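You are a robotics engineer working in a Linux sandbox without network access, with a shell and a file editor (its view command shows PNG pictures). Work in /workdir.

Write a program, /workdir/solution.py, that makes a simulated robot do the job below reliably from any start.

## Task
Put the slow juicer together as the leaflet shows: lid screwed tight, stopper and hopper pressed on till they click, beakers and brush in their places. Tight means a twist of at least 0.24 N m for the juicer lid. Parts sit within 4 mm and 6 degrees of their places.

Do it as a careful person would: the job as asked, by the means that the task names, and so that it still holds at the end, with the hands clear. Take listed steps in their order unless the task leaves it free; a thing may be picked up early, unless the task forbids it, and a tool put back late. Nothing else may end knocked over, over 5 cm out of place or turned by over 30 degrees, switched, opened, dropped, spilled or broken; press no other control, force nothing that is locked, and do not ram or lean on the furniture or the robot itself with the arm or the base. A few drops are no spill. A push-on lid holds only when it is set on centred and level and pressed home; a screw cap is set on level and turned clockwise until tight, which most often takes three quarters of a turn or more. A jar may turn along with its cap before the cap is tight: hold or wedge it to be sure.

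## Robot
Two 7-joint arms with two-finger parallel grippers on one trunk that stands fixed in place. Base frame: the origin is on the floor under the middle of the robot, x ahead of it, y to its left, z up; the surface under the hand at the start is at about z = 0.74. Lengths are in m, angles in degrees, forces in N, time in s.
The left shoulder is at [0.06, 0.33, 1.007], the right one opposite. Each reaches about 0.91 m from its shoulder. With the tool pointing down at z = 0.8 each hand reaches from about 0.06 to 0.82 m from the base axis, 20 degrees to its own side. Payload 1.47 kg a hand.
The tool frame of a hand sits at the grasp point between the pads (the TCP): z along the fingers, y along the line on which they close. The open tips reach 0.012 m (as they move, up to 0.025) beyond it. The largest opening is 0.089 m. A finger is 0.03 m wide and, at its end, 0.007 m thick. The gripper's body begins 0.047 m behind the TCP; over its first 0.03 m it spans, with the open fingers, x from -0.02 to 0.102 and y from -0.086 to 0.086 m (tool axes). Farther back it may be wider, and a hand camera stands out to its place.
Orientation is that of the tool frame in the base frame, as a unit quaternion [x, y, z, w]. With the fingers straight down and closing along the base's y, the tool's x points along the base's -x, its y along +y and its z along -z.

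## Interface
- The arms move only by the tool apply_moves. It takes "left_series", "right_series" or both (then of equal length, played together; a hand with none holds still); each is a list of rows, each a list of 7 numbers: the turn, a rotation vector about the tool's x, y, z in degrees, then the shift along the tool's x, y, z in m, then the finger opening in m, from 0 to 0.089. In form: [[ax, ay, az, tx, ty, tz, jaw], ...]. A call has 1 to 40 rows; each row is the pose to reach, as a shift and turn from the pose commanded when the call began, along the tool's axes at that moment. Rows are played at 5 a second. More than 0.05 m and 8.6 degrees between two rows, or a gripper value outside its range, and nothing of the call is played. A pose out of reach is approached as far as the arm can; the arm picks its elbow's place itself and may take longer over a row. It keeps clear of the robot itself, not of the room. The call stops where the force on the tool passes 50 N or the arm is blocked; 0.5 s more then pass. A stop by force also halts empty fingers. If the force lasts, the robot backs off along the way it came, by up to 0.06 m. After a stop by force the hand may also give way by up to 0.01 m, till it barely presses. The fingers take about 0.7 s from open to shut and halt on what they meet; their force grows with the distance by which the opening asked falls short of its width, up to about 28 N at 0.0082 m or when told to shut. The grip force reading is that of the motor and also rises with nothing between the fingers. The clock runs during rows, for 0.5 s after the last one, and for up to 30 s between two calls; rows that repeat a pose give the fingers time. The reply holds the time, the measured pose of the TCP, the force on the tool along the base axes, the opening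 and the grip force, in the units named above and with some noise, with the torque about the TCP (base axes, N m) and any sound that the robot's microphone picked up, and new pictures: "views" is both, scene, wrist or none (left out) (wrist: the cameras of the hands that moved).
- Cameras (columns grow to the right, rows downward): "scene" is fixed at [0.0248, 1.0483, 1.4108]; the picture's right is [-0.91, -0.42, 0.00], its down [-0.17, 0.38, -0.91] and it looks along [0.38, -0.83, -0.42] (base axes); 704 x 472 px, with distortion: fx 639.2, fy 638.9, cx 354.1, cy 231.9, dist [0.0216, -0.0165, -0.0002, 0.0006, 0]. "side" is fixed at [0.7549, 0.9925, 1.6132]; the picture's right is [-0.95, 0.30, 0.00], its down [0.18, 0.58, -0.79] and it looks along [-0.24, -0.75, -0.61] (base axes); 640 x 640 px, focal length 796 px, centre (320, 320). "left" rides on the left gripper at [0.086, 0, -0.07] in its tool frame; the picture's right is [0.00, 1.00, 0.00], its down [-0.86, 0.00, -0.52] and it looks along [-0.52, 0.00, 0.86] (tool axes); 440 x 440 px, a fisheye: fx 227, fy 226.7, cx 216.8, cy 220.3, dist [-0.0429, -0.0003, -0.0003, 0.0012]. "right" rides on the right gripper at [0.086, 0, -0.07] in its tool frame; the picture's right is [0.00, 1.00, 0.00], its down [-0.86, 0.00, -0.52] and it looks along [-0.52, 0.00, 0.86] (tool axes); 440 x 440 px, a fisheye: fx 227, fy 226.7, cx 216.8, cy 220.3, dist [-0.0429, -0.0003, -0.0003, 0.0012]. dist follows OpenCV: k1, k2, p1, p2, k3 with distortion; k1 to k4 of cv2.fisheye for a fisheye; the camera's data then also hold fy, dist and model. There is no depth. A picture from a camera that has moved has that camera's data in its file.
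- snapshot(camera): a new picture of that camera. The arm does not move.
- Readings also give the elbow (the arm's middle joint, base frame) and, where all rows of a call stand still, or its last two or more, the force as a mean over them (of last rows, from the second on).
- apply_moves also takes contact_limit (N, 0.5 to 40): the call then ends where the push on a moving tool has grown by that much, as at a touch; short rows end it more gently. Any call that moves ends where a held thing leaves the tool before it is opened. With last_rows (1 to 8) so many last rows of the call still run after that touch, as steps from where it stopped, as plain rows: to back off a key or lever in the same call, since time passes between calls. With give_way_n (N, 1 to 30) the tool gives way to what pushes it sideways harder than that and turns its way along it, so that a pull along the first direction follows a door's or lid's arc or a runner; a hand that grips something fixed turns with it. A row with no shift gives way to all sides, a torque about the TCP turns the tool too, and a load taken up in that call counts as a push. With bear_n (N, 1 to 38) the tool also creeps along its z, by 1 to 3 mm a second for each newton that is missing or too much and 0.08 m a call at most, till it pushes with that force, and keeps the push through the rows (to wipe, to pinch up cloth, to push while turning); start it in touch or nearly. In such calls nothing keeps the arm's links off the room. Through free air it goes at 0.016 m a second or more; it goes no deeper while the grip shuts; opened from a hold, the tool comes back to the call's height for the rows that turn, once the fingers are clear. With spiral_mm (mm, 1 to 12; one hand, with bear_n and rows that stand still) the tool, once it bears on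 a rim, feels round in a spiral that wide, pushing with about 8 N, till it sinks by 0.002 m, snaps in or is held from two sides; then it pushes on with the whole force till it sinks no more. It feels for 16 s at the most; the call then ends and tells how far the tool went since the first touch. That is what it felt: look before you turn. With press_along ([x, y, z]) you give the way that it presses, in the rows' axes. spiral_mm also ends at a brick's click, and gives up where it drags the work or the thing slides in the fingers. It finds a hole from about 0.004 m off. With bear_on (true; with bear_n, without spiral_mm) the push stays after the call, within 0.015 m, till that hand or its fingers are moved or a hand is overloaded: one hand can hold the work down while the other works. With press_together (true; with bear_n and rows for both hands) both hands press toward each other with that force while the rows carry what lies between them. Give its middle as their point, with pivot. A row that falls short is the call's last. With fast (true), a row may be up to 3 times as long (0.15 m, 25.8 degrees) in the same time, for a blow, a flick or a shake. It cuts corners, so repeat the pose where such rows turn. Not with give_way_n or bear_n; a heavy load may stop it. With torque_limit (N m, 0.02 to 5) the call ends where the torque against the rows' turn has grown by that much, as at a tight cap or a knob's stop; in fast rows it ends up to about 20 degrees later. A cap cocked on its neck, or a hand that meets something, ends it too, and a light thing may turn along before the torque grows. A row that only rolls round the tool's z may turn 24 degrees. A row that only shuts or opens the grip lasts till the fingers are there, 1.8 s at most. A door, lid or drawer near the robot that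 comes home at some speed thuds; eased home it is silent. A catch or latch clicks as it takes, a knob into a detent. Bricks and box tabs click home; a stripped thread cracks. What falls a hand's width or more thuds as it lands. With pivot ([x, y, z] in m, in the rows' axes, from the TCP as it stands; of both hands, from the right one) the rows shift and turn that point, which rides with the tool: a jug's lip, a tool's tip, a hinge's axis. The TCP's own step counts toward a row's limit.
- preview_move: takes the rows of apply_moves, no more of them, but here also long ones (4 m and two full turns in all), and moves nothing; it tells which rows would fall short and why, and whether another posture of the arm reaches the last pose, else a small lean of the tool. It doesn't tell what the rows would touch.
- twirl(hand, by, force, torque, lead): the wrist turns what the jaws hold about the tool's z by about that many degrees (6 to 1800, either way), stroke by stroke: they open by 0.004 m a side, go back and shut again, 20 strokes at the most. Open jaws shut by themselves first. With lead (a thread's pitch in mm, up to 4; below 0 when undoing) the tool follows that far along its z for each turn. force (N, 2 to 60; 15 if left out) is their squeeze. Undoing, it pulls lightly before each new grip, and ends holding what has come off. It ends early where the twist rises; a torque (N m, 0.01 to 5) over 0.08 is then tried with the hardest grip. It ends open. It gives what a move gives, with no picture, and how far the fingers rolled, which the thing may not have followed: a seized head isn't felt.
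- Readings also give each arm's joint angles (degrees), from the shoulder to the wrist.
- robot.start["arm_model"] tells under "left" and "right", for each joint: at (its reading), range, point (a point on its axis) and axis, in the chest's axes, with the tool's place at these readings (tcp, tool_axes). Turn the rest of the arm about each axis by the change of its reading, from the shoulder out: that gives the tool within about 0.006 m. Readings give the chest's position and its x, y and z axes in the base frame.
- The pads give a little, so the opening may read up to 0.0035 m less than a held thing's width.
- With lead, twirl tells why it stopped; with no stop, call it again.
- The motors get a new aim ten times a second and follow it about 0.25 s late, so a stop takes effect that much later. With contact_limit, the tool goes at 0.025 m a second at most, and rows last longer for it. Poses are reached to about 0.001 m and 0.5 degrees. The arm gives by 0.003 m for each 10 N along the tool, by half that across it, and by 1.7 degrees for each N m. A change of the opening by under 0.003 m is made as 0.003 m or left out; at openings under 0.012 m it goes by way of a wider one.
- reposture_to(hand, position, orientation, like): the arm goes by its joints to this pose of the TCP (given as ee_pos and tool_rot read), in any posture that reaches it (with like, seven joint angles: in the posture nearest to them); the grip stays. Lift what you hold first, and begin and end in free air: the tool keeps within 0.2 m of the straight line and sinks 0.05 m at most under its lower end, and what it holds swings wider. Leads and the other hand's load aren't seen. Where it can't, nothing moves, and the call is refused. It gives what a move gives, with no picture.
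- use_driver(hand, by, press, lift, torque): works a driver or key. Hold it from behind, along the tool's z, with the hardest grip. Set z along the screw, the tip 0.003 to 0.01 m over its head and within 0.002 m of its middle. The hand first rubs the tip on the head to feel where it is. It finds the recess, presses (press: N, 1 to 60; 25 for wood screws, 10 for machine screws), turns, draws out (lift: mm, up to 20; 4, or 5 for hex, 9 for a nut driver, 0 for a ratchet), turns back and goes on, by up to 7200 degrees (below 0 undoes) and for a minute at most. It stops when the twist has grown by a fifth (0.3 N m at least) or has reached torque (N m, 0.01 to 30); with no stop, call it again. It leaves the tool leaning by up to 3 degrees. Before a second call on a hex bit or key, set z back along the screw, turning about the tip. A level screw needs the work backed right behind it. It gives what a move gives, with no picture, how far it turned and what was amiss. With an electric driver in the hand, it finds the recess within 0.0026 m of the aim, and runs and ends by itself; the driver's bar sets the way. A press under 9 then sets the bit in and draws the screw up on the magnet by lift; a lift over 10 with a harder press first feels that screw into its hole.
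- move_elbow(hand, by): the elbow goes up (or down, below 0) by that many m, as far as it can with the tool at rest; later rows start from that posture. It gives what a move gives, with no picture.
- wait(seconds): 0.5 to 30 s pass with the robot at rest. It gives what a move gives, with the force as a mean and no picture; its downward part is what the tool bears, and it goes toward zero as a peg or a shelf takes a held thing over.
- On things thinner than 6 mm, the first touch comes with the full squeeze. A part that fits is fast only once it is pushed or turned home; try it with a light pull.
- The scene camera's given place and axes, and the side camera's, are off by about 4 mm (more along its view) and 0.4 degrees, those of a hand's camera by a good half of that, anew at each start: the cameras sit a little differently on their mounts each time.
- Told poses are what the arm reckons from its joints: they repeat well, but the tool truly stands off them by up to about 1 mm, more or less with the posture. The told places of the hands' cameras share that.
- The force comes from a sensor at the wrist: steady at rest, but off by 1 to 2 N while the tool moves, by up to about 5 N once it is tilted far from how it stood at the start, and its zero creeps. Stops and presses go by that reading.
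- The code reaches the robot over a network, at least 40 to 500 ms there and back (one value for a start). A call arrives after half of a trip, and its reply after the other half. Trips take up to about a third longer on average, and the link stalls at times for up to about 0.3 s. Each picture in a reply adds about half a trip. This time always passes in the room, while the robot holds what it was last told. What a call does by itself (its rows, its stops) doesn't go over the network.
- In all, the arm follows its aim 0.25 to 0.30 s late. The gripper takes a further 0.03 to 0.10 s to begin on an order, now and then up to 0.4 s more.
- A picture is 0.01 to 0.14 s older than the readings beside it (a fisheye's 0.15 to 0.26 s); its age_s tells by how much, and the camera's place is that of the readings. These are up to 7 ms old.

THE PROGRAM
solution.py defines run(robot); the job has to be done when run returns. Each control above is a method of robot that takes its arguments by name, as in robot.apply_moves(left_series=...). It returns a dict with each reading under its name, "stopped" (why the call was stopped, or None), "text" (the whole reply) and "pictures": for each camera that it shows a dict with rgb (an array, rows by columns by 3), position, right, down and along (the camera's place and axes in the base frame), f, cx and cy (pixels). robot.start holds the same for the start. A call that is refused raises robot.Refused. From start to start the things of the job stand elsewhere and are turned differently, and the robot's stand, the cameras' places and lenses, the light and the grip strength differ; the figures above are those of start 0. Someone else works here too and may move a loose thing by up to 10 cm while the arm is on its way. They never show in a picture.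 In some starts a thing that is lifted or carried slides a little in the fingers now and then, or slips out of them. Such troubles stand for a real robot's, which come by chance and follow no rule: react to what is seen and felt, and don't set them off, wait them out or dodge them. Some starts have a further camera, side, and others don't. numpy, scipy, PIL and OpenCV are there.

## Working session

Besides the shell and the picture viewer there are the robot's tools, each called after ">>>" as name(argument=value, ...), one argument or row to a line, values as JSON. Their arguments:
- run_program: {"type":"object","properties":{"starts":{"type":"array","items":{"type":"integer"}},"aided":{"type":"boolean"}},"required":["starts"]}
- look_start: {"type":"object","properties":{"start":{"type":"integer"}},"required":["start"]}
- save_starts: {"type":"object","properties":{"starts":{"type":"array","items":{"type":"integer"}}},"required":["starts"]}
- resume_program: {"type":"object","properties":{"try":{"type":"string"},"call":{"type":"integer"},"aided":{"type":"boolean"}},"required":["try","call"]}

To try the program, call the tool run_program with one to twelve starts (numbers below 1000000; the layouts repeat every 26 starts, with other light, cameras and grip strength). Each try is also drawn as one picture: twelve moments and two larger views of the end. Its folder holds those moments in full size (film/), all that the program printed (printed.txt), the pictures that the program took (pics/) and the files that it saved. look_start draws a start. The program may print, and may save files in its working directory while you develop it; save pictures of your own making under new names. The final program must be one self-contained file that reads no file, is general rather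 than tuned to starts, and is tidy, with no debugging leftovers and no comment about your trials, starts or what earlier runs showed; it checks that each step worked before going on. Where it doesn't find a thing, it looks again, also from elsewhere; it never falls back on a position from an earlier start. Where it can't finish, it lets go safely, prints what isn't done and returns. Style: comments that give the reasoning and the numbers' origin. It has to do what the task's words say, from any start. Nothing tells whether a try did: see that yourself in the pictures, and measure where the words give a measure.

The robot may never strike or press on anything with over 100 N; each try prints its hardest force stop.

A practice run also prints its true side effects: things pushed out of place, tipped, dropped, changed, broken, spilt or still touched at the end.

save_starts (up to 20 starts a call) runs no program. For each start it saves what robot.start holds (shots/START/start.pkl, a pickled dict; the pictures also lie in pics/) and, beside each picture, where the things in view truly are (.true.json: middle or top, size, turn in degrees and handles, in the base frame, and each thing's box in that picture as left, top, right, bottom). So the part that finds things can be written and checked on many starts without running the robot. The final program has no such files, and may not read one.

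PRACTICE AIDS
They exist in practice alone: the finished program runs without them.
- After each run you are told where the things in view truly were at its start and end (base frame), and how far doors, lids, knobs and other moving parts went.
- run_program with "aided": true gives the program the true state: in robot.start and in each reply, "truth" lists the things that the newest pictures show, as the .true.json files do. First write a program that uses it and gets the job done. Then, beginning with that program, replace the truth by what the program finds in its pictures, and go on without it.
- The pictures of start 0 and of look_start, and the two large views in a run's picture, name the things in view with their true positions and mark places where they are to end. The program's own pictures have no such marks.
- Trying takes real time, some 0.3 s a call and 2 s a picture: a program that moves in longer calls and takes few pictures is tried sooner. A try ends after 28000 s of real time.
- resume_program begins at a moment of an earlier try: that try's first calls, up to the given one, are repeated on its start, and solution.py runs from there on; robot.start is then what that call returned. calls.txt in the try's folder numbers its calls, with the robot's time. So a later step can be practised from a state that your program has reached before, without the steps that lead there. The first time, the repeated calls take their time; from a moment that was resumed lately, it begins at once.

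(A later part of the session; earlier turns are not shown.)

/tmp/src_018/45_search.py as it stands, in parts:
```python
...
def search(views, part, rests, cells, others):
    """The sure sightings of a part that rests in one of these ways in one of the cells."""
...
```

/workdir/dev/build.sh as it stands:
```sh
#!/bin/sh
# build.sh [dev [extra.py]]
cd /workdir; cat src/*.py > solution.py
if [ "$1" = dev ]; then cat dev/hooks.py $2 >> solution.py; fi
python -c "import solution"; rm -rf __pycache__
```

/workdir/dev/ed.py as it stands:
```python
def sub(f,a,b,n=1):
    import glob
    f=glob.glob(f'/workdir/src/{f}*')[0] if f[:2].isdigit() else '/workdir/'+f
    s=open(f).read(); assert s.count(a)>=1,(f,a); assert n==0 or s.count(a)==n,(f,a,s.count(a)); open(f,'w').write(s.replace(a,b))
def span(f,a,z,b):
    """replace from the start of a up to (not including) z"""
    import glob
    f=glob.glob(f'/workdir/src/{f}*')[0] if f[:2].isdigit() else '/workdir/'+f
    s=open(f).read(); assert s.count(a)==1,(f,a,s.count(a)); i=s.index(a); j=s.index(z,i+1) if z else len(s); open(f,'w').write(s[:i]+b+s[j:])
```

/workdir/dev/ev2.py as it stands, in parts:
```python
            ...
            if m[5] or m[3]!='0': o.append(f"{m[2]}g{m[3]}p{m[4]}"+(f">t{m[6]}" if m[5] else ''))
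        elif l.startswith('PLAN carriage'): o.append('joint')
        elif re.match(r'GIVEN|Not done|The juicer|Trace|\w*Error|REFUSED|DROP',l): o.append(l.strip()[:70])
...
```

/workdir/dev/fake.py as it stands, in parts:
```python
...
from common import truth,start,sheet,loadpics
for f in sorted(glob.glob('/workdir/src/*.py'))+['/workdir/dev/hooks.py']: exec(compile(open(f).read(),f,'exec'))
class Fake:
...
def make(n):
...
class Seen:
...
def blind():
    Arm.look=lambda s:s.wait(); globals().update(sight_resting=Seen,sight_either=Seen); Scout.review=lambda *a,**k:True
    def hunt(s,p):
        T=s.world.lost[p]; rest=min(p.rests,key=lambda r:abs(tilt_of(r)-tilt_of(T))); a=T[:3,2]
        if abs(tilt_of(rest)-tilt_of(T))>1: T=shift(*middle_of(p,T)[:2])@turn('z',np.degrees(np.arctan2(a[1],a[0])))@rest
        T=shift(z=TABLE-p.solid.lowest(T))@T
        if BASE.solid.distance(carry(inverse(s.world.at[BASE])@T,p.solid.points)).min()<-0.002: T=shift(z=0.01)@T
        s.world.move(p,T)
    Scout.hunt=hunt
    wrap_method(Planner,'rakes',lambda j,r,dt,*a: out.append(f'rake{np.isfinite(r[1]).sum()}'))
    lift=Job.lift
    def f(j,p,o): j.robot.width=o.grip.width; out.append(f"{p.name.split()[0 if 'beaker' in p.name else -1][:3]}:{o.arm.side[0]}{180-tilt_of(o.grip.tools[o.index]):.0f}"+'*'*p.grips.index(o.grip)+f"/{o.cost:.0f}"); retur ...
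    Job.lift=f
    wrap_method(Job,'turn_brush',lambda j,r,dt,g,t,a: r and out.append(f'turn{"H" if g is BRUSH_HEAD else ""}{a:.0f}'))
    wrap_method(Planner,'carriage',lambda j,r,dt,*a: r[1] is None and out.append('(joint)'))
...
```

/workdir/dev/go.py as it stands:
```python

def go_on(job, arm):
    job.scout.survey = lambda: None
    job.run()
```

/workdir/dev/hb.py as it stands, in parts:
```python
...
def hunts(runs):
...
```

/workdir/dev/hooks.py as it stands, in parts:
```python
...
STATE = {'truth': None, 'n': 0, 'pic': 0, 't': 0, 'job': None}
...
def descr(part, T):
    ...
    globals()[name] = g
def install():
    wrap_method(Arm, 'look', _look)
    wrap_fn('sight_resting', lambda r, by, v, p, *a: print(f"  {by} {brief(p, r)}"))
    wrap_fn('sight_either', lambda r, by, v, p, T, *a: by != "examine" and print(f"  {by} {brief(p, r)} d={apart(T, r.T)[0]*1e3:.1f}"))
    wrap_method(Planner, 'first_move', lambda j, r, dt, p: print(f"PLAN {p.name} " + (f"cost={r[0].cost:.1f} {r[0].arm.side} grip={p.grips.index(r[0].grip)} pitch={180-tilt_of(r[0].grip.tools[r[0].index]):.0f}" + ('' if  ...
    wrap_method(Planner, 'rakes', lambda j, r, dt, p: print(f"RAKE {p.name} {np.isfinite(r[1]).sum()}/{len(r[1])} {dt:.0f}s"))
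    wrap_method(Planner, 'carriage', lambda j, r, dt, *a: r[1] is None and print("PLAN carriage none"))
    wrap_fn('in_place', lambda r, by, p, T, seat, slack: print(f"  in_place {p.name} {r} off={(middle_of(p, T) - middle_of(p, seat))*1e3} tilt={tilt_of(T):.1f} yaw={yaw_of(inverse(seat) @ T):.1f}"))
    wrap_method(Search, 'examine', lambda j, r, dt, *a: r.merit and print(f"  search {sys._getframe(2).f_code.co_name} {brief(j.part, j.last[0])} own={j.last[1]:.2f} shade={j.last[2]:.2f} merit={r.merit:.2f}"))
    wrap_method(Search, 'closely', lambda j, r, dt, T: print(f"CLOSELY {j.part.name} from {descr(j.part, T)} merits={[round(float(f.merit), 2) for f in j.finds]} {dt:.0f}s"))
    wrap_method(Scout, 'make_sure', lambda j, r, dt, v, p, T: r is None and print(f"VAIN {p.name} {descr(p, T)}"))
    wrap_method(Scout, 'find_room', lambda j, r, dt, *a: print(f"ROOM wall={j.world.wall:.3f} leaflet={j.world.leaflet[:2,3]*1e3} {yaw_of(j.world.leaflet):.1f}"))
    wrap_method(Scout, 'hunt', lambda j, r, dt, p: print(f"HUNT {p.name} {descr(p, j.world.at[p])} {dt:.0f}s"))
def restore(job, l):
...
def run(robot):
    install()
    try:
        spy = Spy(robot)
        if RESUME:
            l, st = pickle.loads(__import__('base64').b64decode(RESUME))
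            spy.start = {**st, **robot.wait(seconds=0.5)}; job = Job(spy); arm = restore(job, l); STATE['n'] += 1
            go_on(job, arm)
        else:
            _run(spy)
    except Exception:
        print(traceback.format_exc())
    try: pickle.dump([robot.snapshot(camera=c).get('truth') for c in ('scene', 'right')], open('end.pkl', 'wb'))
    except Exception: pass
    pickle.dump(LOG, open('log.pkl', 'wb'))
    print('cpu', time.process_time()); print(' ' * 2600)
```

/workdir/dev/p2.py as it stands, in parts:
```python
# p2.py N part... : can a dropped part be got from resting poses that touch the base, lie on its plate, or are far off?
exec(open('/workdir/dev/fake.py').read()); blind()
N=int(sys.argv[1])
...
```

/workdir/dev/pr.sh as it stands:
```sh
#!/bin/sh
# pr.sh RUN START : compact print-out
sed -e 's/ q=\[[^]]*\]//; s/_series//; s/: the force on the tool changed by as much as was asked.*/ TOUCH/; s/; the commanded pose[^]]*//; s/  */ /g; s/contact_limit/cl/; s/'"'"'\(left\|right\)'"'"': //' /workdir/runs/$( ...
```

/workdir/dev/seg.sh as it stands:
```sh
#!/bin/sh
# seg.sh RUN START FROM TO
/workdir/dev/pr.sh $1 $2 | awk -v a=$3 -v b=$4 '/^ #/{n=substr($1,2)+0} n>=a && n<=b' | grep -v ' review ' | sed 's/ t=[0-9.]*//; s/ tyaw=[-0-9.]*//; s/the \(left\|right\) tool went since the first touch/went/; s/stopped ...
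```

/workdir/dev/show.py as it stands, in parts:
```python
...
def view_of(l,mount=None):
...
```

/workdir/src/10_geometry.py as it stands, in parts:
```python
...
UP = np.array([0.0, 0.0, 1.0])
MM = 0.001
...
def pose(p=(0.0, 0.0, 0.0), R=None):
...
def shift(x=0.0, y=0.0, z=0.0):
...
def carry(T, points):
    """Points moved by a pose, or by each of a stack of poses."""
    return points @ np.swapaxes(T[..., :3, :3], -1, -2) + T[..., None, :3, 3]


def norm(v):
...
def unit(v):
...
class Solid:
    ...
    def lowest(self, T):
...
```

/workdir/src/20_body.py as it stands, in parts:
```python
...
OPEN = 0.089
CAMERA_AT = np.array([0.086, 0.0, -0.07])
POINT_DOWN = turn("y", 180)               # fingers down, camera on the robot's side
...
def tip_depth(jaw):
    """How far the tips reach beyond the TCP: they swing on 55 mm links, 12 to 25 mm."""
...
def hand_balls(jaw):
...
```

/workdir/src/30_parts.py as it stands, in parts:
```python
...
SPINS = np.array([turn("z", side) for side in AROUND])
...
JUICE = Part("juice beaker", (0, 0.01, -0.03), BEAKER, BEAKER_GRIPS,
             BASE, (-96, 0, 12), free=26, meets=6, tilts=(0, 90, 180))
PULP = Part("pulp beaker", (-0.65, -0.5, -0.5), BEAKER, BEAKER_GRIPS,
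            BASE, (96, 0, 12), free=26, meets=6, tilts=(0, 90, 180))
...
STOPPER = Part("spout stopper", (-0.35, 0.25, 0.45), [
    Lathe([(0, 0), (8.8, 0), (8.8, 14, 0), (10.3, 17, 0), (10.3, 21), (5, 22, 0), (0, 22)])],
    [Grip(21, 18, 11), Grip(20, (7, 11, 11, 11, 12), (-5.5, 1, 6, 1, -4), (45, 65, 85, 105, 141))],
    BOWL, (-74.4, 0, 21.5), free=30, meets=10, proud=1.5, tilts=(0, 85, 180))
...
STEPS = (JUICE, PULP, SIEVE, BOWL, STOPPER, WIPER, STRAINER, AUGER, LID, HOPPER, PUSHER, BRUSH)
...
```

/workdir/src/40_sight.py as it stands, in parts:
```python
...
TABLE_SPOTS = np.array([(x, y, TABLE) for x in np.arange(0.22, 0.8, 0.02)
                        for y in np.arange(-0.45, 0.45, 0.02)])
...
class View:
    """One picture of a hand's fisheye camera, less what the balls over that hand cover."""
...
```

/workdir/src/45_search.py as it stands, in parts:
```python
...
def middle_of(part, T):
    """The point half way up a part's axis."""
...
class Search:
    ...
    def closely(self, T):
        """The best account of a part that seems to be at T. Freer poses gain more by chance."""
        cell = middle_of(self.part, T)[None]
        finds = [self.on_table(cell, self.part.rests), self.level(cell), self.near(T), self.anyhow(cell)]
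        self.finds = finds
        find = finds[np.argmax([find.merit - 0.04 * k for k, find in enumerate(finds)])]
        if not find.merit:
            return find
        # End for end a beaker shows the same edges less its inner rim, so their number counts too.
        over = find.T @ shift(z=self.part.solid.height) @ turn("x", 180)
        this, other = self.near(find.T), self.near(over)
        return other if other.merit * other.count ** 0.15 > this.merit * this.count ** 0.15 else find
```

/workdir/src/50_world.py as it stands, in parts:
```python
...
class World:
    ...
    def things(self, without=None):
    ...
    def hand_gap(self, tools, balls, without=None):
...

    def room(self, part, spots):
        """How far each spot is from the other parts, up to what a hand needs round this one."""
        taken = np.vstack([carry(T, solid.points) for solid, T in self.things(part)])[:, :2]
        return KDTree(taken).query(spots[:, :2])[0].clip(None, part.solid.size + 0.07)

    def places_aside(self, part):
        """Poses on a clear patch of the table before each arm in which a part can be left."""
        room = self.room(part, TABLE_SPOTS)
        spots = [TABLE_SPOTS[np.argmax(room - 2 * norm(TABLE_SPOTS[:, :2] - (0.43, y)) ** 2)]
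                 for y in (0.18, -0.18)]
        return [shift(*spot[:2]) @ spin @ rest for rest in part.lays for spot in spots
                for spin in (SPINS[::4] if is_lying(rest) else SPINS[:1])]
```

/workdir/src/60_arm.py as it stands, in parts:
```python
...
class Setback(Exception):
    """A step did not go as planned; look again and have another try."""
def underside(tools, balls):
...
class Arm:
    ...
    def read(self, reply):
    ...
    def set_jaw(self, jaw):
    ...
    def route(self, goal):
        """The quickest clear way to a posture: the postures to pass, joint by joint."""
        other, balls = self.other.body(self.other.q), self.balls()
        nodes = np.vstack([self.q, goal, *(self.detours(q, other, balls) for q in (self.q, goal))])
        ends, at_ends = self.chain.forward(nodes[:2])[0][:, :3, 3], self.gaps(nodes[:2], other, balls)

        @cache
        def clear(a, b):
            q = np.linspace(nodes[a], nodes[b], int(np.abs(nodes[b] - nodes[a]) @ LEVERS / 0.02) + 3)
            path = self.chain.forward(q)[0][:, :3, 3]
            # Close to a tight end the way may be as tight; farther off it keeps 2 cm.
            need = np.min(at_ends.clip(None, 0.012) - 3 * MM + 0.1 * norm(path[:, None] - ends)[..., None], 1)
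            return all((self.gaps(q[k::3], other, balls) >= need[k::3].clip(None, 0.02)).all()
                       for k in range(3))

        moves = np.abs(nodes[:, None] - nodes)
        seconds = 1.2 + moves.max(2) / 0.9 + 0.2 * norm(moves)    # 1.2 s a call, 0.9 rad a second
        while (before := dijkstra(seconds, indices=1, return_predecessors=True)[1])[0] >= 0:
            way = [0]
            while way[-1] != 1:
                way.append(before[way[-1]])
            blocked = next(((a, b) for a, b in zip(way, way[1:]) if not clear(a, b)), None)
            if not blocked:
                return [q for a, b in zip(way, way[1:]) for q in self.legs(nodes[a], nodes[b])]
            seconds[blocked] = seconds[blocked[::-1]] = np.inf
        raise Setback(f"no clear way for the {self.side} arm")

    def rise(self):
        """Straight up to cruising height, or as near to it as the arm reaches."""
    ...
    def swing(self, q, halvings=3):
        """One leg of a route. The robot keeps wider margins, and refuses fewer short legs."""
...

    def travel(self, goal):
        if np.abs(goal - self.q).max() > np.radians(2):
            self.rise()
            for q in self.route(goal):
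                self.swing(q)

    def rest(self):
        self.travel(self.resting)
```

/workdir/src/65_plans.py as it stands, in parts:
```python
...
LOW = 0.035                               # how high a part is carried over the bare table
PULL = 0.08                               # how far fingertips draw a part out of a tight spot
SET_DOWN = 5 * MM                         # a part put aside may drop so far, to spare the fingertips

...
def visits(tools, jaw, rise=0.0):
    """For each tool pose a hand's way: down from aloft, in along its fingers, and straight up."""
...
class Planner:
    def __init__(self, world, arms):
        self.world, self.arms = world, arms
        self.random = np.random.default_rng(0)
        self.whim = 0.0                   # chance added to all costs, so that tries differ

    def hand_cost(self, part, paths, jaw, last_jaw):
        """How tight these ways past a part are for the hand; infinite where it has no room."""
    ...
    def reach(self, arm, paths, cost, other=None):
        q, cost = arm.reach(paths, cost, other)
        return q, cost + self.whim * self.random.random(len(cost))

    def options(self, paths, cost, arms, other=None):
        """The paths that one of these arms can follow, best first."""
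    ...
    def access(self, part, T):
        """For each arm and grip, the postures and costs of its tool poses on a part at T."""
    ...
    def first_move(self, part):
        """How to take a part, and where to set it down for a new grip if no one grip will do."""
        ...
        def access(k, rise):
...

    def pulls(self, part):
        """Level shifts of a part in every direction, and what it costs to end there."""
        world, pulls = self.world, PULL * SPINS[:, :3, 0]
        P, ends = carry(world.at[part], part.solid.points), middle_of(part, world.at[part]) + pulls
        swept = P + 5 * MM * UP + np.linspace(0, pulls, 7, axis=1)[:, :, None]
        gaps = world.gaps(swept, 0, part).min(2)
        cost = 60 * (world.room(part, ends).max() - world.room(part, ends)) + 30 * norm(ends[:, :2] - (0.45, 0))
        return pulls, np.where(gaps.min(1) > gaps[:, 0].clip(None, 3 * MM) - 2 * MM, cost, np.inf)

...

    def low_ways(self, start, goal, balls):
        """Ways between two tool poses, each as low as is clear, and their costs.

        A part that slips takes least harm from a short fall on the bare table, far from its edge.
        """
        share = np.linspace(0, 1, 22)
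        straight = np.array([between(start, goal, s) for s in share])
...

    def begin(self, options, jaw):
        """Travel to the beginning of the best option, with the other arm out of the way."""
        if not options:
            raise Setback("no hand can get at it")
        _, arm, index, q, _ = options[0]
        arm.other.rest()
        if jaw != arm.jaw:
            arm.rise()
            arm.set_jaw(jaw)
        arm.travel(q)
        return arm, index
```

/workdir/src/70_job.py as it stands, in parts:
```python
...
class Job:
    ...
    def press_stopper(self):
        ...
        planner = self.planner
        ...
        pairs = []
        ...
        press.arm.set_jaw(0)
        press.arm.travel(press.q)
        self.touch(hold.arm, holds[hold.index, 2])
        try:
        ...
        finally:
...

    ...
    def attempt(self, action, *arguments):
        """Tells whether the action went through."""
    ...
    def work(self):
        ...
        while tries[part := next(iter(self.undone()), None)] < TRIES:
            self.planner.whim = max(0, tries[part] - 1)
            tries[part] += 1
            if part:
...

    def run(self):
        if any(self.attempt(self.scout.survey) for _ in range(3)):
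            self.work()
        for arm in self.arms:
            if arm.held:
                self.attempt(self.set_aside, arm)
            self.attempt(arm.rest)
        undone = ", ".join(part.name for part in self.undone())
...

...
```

```bash
cd /workdir && cat > /tmp/e7.py <<'EOF'
exec(open('/workdir/dev/ed.py').read())
span('65','    def pulls(self, part):','    def low_ways','''    def pull_cost(self, part, pull):
        """How hard a part would be to take after a level shift; infinite if that is blocked."""
        world, T = self.world, self.world.at[part]
        swept = carry(T, part.solid.points) + 5 * MM * UP + np.linspace(0, pull, 10)[:, None]
        gaps = world.gaps(swept, 0, part).min(1)
        if gaps.min() < min(gaps[0], 3 * MM) - 2 * MM:
            return np.inf
        easiest = min(cost.min() for _, cost in self.access(part, pose(pull) @ T).values())
        return min(easiest, 14) + 20 * norm((middle_of(part, T) + pull)[:2] - (0.45, 0))

    def rakes(self, part, count=8000):
        """Ways, drawn by lot, for shut fingertips to come down behind a part and draw it clear."""
        world, lot, balls = self.world, self.random, hand_balls(0)
        low, middle = part.solid.lowest(world.at[part]), middle_of(part, world.at[part])
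        cost = np.array([self.pull_cost(part, pull) for pull in PULLS])
        k = lot.choice(np.flatnonzero(cost <= cost.min() + 12), count)
        behind, beside, up, side, lean, spin = lot.uniform(
            (0, -4 * MM, 2 * MM, 0, 0, 0),
            (part.solid.size + 0.03, 4 * MM, middle[2] - low + 5 * MM, 360, 60, 360), (count, 6)).T
        tools = np.tile(np.eye(4), (count, 1, 1))
        tools[:, :3, :3] = Rotation.from_euler("ZYZ", np.c_[side, lean, spin], degrees=True).as_matrix()
        tools[:, :3, 3] = middle - behind[:, None] * unit(PULLS[k]) + beside[:, None] * unit(np.cross(UP, PULLS[k]))
        tools = tools @ POINT_DOWN @ shift(z=-tip_depth(0))
        tools[:, 2, 3] += low + up - underside(tools, balls)
        live = np.flatnonzero(world.hand_gap(tools, balls) > 1 * MM)[:800]
        paths = visits(tools[live], 0)
        paths[:, -1, :3, 3] += PULLS[k[live]]
        return paths, self.hand_cost(part, paths, 0, 0) + (cost[k] + lean / 30 + 100 * (up + abs(beside)))[live]

''')
sub('65','''PULL = 0.08                               # how far fingertips draw a part out of a tight spot
''','''PULLS = np.vstack([far * SPINS[:, :3, 0] for far in (0.06, 0.14)])     # out of a tight spot
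''')
span('50','    def room(self, part, spots):','        spots = [TABLE_SPOTS','''    def places_aside(self, part):
        """Poses on a clear patch of the table before each arm in which a part can be left."""
        taken = np.vstack([carry(T, solid.points) for solid, T in self.things(part)])[:, :2]
        room = KDTree(taken).query(TABLE_SPOTS[:, :2])[0].clip(None, part.solid.size + 0.07)
''')
sub('dev/fake.py',"out.append(f'rake{np.isfinite(r[1]).sum()}')","out.append(f'rake{np.isfinite(r[1]).sum()}@'+'%.2f,%.2f'%tuple(middle_of(a[0],j.world.at[a[0]])[:2]))")
EOF
python /tmp/e7.py; export OMP_NUM_THREADS=1; (timeout 560 python dev/p2.py 12 stopper brush > /tmp/a.txt 2>&1 & timeout 560 python dev/p2.py 12 lid pusher > /tmp/b.txt 2>&1; wait); cat /tmp/a.txt /tmp/b.txt
```

```text
spout stopper t0: 8+2/12 3s L13plate(0.59,-0.03)[-101,4]h53 rake0@0.59,-0.03  it; L12plate(0.65,-0.08)[51,49]h243 rake0@0.65,-0.08  it
spout stopper t85: 2+9/12 7s L7plate(0.64,-0.08)[48,52]h243 rake0@0.64,-0.08  it
spout stopper t180: 8+2/12 4s L13plate(0.59,-0.03)[-101,4]h53 rake0@0.59,-0.03  it; L9free(0.55,-0.26)[243,-105]h200 rake0@0.55,-0.26  it
cleaning brush t90: 9+3/12 4s 
juicer lid t0: 12+0/12 2s 
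juicer lid t119: 7+5/12 5s 
food pusher t0: 12+0/12 1s 
food pusher t83: 8+4/12 6s 
food pusher t100: 7+4/12 7s L14touch(0.68,-0.09)[-37,104]h330 rake255@0.68,-0.09 rake552@0.68,-0.03 rake86@0.66,-0.09 rake454@0.66,-0.03 rake274@0.68,-0.08  the food pusher
```

```bash
cd /workdir && dev/seg.sh 22 17 396 408 | cut -c1-230 | head -30
```

```text
 #397 apply l p=[474.5 -75.8 885.3] F=[-0.3, 2.4, -1.4] M=[-0.16, -0.21, -0.33] w=36.0 {4} 
 #398 repos l p=[ 443.8 -1.3 1185.3] F=[-0.1, 2.1, -0.8] M=[-0.13, -0.12, -0.29] w=36.0 {} 
 #399 repos l p=[514. 99.9 910.5] F=[-0.7, 1.0, -1.5] M=[-0.13, -0.21, -0.05] w=36.0 {} 
 #400 repos l p=[491.2 124.3 878.1] F=[0.3, 0.5, -1.3] M=[-0.07, 0.02, -0.02] w=36.0 {} 
 #401 repos l p=[474.8 144.1 916.8] F=[1.1, -0.1, -0.9] M=[-0.02, 0.18, -0.05] w=36.0 {} 
 #402 repos l p=[ 259.7 329.4 1247.6] F=[0.1, 0.0, -1.4] M=[0.0, 0.01, -0.02] w=36.0 {} 
 #403 repos l p=[ 300.2 329.8 1047.2] F=[-0.1, 0.1, -1.0] M=[-0.02, -0.02, 0.0] w=36.0 {} 
 #404 apply r p=[ 300.3 -330.2 1047.4] F=[0.0, 0.5, 0.0] M=[-0.06, 0.02, 0.02] w=35.3 {1} 
Setback: no clear way for the right arm
Setback: no clear way for the right arm
Setback: no clear way for the right arm
Setback: no clear way for the right arm
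 #405 repos r p=[ 382. -147.2 1167.3] F=[0.0, 0.4, -0.2] M=[-0.04, 0.01, 0.02] w=35.6 {} 
 #406 repos r p=[408.6 -96.8 956.6] F=[-0.2, 1.4, 0.4] M=[-0.13, -0.03, 0.11] w=35.6 {} 
 #407 repos r p=[ 451.4 -118.6 880.3] F=[-0.1, 1.0, 0.0] M=[-0.07, 0.0, 0.04] w=35.6 {} 
 #408 repos r p=[ 521.3 -145.4 940.3] F=[-0.1, 0.9, 0.0] M=[-0.07, 0.01, -0.03] w=35.3 {} 
```

```bash
cd /workdir && cat > /tmp/e8.py <<'EOF'
exec(open('/workdir/dev/ed.py').read())
span('65','    def begin(self, options, jaw):',None,'''    def begin(self, options, jaw):
        """Travel to the best option that has a clear way to it, with the other arm at rest."""
        for _, arm, index, q, _ in options[:8]:
            self.tried.append((arm, q))
            arm.other.rest()
            if jaw != arm.jaw:
                arm.rise()
                arm.set_jaw(jaw)
            if arm.travel(q):
                return arm, index
        raise Setback("no hand can get there")
''')
sub('65','''        return q, cost + self.whim * self.random.random(len(cost))
''','''        repeats = sum(norm(q - before) < 0.3 for by, before in self.tried if by is arm)
        return q, cost + 2 * repeats + self.whim * self.random.random(len(cost))
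''')
sub('65','''        self.whim = 0.0                   # chance added to all costs, so that tries differ
''','''        # So that tries at a step differ: the postures begun in, and chance added to all costs.
        self.tried, self.whim = [], 0.0
''')
sub('60','''        raise Setback(f"no clear way for the {self.side} arm")
''','''        return []
''')
sub('60','''        """The quickest clear way to a posture: the postures to pass, joint by joint."""''','''        """The quickest clear way to a posture, if any: the postures to pass, joint by joint."""''')
span('60','    def travel(self, goal):',None,'''    def travel(self, goal):
        """Tells whether there was a way to the posture."""
        if np.abs(goal - self.q).max() < np.radians(2):
            return True
        self.rise()
        for q in (way := self.route(goal)):
            self.swing(q)
        return bool(way)

    def rest(self):
        if not self.travel(self.resting):
            raise Setback(f"the {self.side} arm has no clear way back")
''')
sub('70','''            self.planner.whim = max(0, tries[part] - 1)
''','''            if not tries[part]:
                self.planner.tried = []
            self.planner.whim = max(0, tries[part] - 1)
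''')
sub('70','''        if any(self.attempt(self.scout.survey) for _ in range(3)):
            self.work()
''','''        try:
            if any(self.attempt(self.scout.survey) for _ in range(3)):
                self.work()
        except Exception as error:        # whatever it is, the hands still have to let go
            print(f"Stopped by {error!r}")
''')
sub('dev/hooks.py','''def install():
''','''def install():
    work = Job.work
    def traced(job):
        try: work(job)
        except Exception: print(traceback.format_exc()); raise
    Job.work = traced
''')
s=open('/workdir/dev/drop.py').read()
s+='''_finish = Job.finish
Job.finish = lambda self: None if GIVEN_UP else _finish(self)
'''
open('/workdir/dev/drop.py','w').write(s)
sub('dev/ev2.py','''        elif l.startswith('PLAN carriage')''','''        elif l.startswith('VAIN'): o.append(f'vain#{n}'+(' e%.0f'%max(abs(float(x)) for x in re.search(r'err=\\[([^]]*)',l)[1].split()) if 'err=' in l else ''))
        elif l.startswith('RAKE'): o.append(f"RAKE#{n}:{l.split()[-2].split('/')[0]}")
        elif l.startswith('PLAN carriage')''')
EOF
python /tmp/e8.py; export OMP_NUM_THREADS=1; (timeout 570 python dev/p1.py $(seq 0 12) > /tmp/a.txt 2>&1 & timeout 570 python dev/p1.py $(seq 13 25) > /tmp/b.txt 2>&1; wait); cat /tmp/a.txt /tmp/b.txt | sed -E 's/ [a-z]{3}:[lr][0-9]+\/[0-4]\b//g'
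```

```text
0 bru:l55/5 turnH-90 byaw=0 T=410 calls=237 cpu=17
1 bru:l55/5 turnH-90 byaw=0 T=401 calls=239 cpu=16
2 bru:r55/6 turnH-90 byaw=0 T=405 calls=237 cpu=15
3 bru:r55/5 turnH-90 byaw=0 T=391 calls=232 cpu=16
4 turnH-40 turn-50 byaw=-0 T=447 calls=257 cpu=33
5 bru:l45/10 byaw=165 T=405 calls=229 cpu=20
6 sto:l30/6 turnH-90 byaw=0 T=400 calls=235 cpu=18
7 sto:r15/6 bru:l45/5 turnH-90 byaw=0 T=408 calls=239 cpu=22
8 turnH-90 byaw=0 T=392 calls=236 cpu=16
9 turnH-90 byaw=0 T=403 calls=238 cpu=17
10 sto:r15/5 turnH-90 byaw=0 T=408 calls=240 cpu=18
11 bru:r55/5 turnH-90 byaw=0 T=386 calls=232 cpu=15
12 turnH-90 byaw=0 T=394 calls=234 cpu=17
13 bru:l45/5 turnH-75 byaw=-0 T=388 calls=233 cpu=15
14 bru:l55/5 turnH-75 byaw=-0 T=401 calls=234 cpu=15
15 turnH-90 byaw=0 T=399 calls=238 cpu=15
16 turnH-90 byaw=0 T=384 calls=232 cpu=16
17 bru:l70*/9 turnH-75 byaw=0 T=395 calls=236 cpu=17
18 turnH-90 byaw=0 T=412 calls=238 cpu=20
19 bru:l55/5 turnH-90 byaw=0 T=395 calls=236 cpu=17
20 sto:r15/5 turnH-90 byaw=0 T=411 calls=239 cpu=17
21 bru:l45/5 turnH-90 byaw=0 T=414 calls=241 cpu=22
22 bru:l45/5 turnH-75 byaw=-0 T=405 calls=236 cpu=16
23 sto:r15/5 turnH-90 byaw=0 T=400 calls=238 cpu=18
24 turnH-90 byaw=0 T=400 calls=239 cpu=16
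25 bru:l55/5 turnH-90 byaw=0 T=411 calls=240 cpu=16
```

```bash
cd /workdir && cat > /tmp/e9.py <<'EOF'
exec(open('/workdir/dev/ed.py').read())
sub('70','''        press.arm.travel(press.q)
''','''        if not press.arm.travel(press.q):
            raise Setback("the second hand has no clear way")
''')
sub('dev/hooks.py','''            go_on(job, arm)''','''            job.scout.camera = View(robot.snapshot(camera=arm.side)['pictures'][arm.side], arm.mount, arm.T, hand_balls(OPEN)); go_on(job, arm)''')
open('/workdir/dev/go1.py','w').write('''

def go_on(job, arm):
    job.scout.survey = lambda: None
    parts, undone = [p for p in STEPS if p in job.world.lost or p is arm.held][-1:], job.undone
    job.undone = lambda: [p for p in undone() if p in parts]; job.finish = lambda: None
    job.run()
''')
EOF
python /tmp/e9.py; python dev/resume.py 22.17 156 dev/go1.py; sed -n 150,175p runs/022_start17/calls.txt | cut -c1-100
```

```text
150 315.1 s apply_moves
151 316.9 s apply_moves
152 318.1 s apply_moves
153 319.8 s apply_moves
154 324.1 s reposture_to
155 325.4 s wait
156 325.6 s snapshot
157 327.1 s wait
158 327.4 s snapshot
159 329.5 s reposture_to
160 330.8 s wait
161 331.0 s snapshot
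162 342.2 s apply_moves
163 347.6 s reposture_to
164 348.9 s wait
165 349.1 s snapshot
166 353.0 s apply_moves
167 354.3 s wait
168 354.7 s snapshot
169 356.6 s apply_moves
170 359.8 s reposture_to
171 361.0 s apply_moves
172 362.8 s reposture_to
173 365.5 s reposture_to
174 366.7 s wait
175 367.0 s snapshot
```

>>> resume_program(
  try="022_start17",
  call=156,
  aided=true,
)

```text
start 17: the program ran to its end; ended at 332 s after 5 calls; force stops 0; side effects: none; picture: runs/023_start17/film.png
truly, at the start (base frame, m): juicer base middle [0.595, -0.03, 0.815], turned -87.0 degrees; juice beaker middle [0.395, 0.234, 0.775], turned 84.0 degrees; pulp beaker middle [0.391, -0.325, 0.775], turned 105.0 degrees; foam sieve middle [0.378, 0.112, 0.753], turned -42.0 degrees; juicing bowl middle [0.585, 0.269, 0.771], turned -58.0 degrees; wiper frame middle [0.498, -0.41, 0.77], turned 6.0 degrees; strainer cone middle [0.631, -0.241, 0.775], turned -97.0 degrees; auger middle [0.736, -0.084, 0.782], turned 75.0 degrees; food pusher middle [0.744, 0.079, 0.788], turned -4.0 degrees; cleaning brush middle [0.472, -0.134, 0.748], turned -7.0 degrees; spout stopper middle [0.463, 0.055, 0.751], turned 3.0 degrees; juicer lid middle [0.647, -0.372, 0.787], turned -165.0 degrees; juicer hopper middle [0.76, 0.185, 0.761], turned 90.0 degrees; feeder flower middle [0.485, 0.415, 0.746], turned -44.0 degrees; bee guard middle [0.555, 0.415, 0.748], turned 90.0 degrees
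truly, at the end (base frame, m): juicer base middle [0.595, -0.03, 0.815], turned -87.0 degrees; juice beaker middle [0.592, 0.064, 0.787], turned 104.0 degrees; pulp beaker middle [0.599, -0.126, 0.787], turned 104.0 degrees; foam sieve middle [0.592, 0.065, 0.817], turned -73.0 degrees; juicing bowl middle [0.605, -0.028, 0.876], turned -87.0 degrees; wiper frame middle [0.498, -0.41, 0.77], turned 6.0 degrees; strainer cone middle [0.631, -0.241, 0.775], turned -97.0 degrees; auger middle [0.736, -0.084, 0.782], turned 75.0 degrees; food pusher middle [0.744, 0.079, 0.788], turned -4.0 degrees; cleaning brush middle [0.472, -0.134, 0.748], turned -7.0 degrees; spout stopper middle [0.554, 0.04, 0.762], turned -56.0 degrees; juicer lid middle [0.647, -0.372, 0.787], turned -165.0 degrees; juicer hopper middle [0.76, 0.185, 0.761], turned 90.0 degrees; feeder flower middle [0.485, 0.415, 0.746], turned -44.0 degrees; feeder flower middle [0.485, 0.485, 0.746], turned -67.0 degrees; bee guard middle [0.555, 0.415, 0.748], turned 90.0 degrees
```

```bash
cd /workdir && head -30 runs/023_start17/printed.txt | cut -c1-200
```

```text
Traceback (most recent call last):
  File "solution.py", line 2271, in traced
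    try: work(job)
         ~~~~^^^^^
  File "solution.py", line 2191, in work
    self.attempt(self.assemble, part)
    ~~~~~~~~~~~~^^^^^^^^^^^^^^^^^^^^^
  File "solution.py", line 2176, in attempt
    action(*arguments)
    ~~~~~~^^^^^^^^^^^^
  File "solution.py", line 2147, in assemble
    self.scout.hunt(lost)
    ~~~~~~~~~~~~~~~^^^^^^
  File "solution.py", line 2255, in g
    t = time.process_time(); r = f(self, *a, **k); after(self, r, time.process_time() - t, *a); return r
                                 ~^^^^^^^^^^^^^^^
  File "solution.py", line 1853, in hunt
    views = self.look_about(point, radius, views)
  File "solution.py", line 1827, in look_about
    return self.look_at(spots[near], views, np.exp(-2 * off[near]))
           ~~~~~~~~~~~~^^^^^^^^^^^^^^^^^^^^^^^^^^^^^^^^^^^^^^^^^^^^
  File "solution.py", line 1669, in look_at
    sights = carry(tools, CAMERA_AT) - spots
             ~~~~~~~~~~~~~~~~~~~~~~~~^~~~~~~
ValueError: operands could not be broadcast together with shapes (108,108,3) (232,3) 

Stopped by ValueError('operands could not be broadcast together with shapes (108,108,3) (232,3) ')
    #158 t=330.6 repos l p=[ 299.7  330.4 1046.9] F=[0.1, -0.4, -0.3] M=[0.04, 0.0, 0.0] w=88.7 q=[-11, -49, 7, 142, 5, 86, -7] {} 
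Not done: spout stopper
cpu 0.974457787
```

```bash
cd /workdir && python - <<'EOF'
exec(open('/workdir/dev/ed.py').read())
sub('10','    return points @ np.swapaxes(T[..., :3, :3], -1, -2) + T[..., None, :3, 3]','    return np.atleast_2d(points) @ np.swapaxes(T[..., :3, :3], -1, -2) + T[..., None, :3, 3]')
EOF
cat > /tmp/f5.py <<'EOF'
exec(open('/workdir/dev/hb.py').read())
exec(open('/workdir/dev/fake.py').read().split('\n',4)[4])
h=[h for h in hunts(['22.17']) if h['id']=='22.17#156'][0]
r,j=make(17); l=h['ls'][0]; restore(j,l); vs=[view_of(m) for m in h['ls']]; j.scout.camera=vs[-1]; it=iter(vs*9)
Arm.look=lambda s:(print(s.side,s.T[:3,3]*1e3,carry(s.T,CAMERA_AT)*1e3,time.process_time()),copy(next(it)))[1]
STATE['truth']=l['truth']; j.scout.hunt(STOPPER); print(descr(STOPPER,j.world.at[STOPPER]),time.process_time())
print(j.planner.first_move(STOPPER)); p,c=j.planner.rakes(STOPPER); print(len(c),np.sort(c)[:5])
EOF
export OMP_NUM_THREADS=1; python /tmp/f5.py
```

```text
right [580.5  74.6 904.4] [[580.5 160.6 974.4]] 1.980442939
right [ 600.5   -0.  1004.4] [[ 557.5   74.5 1074.4]] 3.043628808
left [ 615.1   54.6 1004.4] [[ 540.7   11.6 1074.4]] 4.228368651
left [515.9  63.2 890. ] [[590.4  20.2 960. ]] 15.722111835
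right [515.9  63.2 890. ] [[590.4  20.2 960. ]] 16.147554686
c=[552.3  40.  763.3] yaw=26.9 tilt=96.5 | err=[-1.7  0.   1.3] tyaw=-56.0 ttilt=86 30.066981656
(Option(cost=np.float64(11.305332060837003), arm=<__main__.Arm object at 0x7f17a87f9310>, index=np.int64(203), q=array([ 1.4,  0.3, -0.7,  2.2, -1.6,  0.2,  1.6]), grip=<__main__.Grip object at 0x7f17a9fcbac0>), array([[ 0.1,  0. ,  1. ,  0.4],
       [ 0. ,  1. ,  0. ,  0.2],
       [-1. ,  0. ,  0.1,  0.7],
       [ 0. ,  0. ,  0. ,  1. ]]))
17 [6.6 7.5 7.5 7.8 8. ]
```

```bash
cd /workdir && python - <<'EOF'
exec(open('/workdir/dev/ed.py').read())
sub('45','''        if not find.merit:
            return find
''','''        if not find.merit or self.part not in (JUICE, PULP):
            return find
''')
EOF
python dev/resume.py 22.17 156 dev/go1.py
```

```text
(no output)
```

>>> resume_program(
  try="022_start17",
  call=156,
  aided=true,
)

```text
start 17: the program ran to its end; ended at 4278 s after 1124 calls; force stops 0; side effects: none; picture: runs/024_start17/film.png
truly, at the start (base frame, m): juicer base middle [0.595, -0.03, 0.815], turned -87.0 degrees; juice beaker middle [0.395, 0.234, 0.775], turned 84.0 degrees; pulp beaker middle [0.391, -0.325, 0.775], turned 105.0 degrees; foam sieve middle [0.378, 0.112, 0.753], turned -42.0 degrees; juicing bowl middle [0.585, 0.269, 0.771], turned -58.0 degrees; wiper frame middle [0.498, -0.41, 0.77], turned 6.0 degrees; strainer cone middle [0.631, -0.241, 0.775], turned -97.0 degrees; auger middle [0.736, -0.084, 0.782], turned 75.0 degrees; food pusher middle [0.744, 0.079, 0.788], turned -4.0 degrees; cleaning brush middle [0.472, -0.134, 0.748], turned -7.0 degrees; spout stopper middle [0.463, 0.055, 0.751], turned 3.0 degrees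; juicer lid middle [0.647, -0.372, 0.787], turned -165.0 degrees; juicer hopper middle [0.76, 0.185, 0.761], turned 90.0 degrees; feeder flower middle [0.485, 0.415, 0.746], turned -44.0 degrees; bee guard middle [0.555, 0.415, 0.748], turned 90.0 degrees
truly, at the end (base frame, m): juicer base middle [0.595, -0.03, 0.815], turned -87.0 degrees; juice beaker middle [0.592, 0.064, 0.787], turned 104.0 degrees; pulp beaker middle [0.599, -0.126, 0.787], turned 104.0 degrees; foam sieve middle [0.592, 0.065, 0.817], turned -73.0 degrees; juicing bowl middle [0.605, -0.028, 0.876], turned -87.0 degrees; wiper frame middle [0.498, -0.41, 0.77], turned 6.0 degrees; strainer cone middle [0.631, -0.241, 0.775], turned -97.0 degrees; auger middle [0.736, -0.084, 0.782], turned 75.0 degrees; food pusher middle [0.744, 0.079, 0.788], turned -4.0 degrees; cleaning brush middle [0.472, -0.134, 0.748], turned -7.0 degrees; spout stopper middle [0.554, 0.04, 0.762], turned -56.0 degrees; juicer lid middle [0.647, -0.372, 0.787], turned -165.0 degrees; juicer hopper middle [0.76, 0.185, 0.761], turned 90.0 degrees; feeder flower middle [0.485, 0.415, 0.746], turned -44.0 degrees; feeder flower middle [0.485, 0.485, 0.746], turned -67.0 degrees; bee guard middle [0.555, 0.415, 0.748], turned 90.0 degrees
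```

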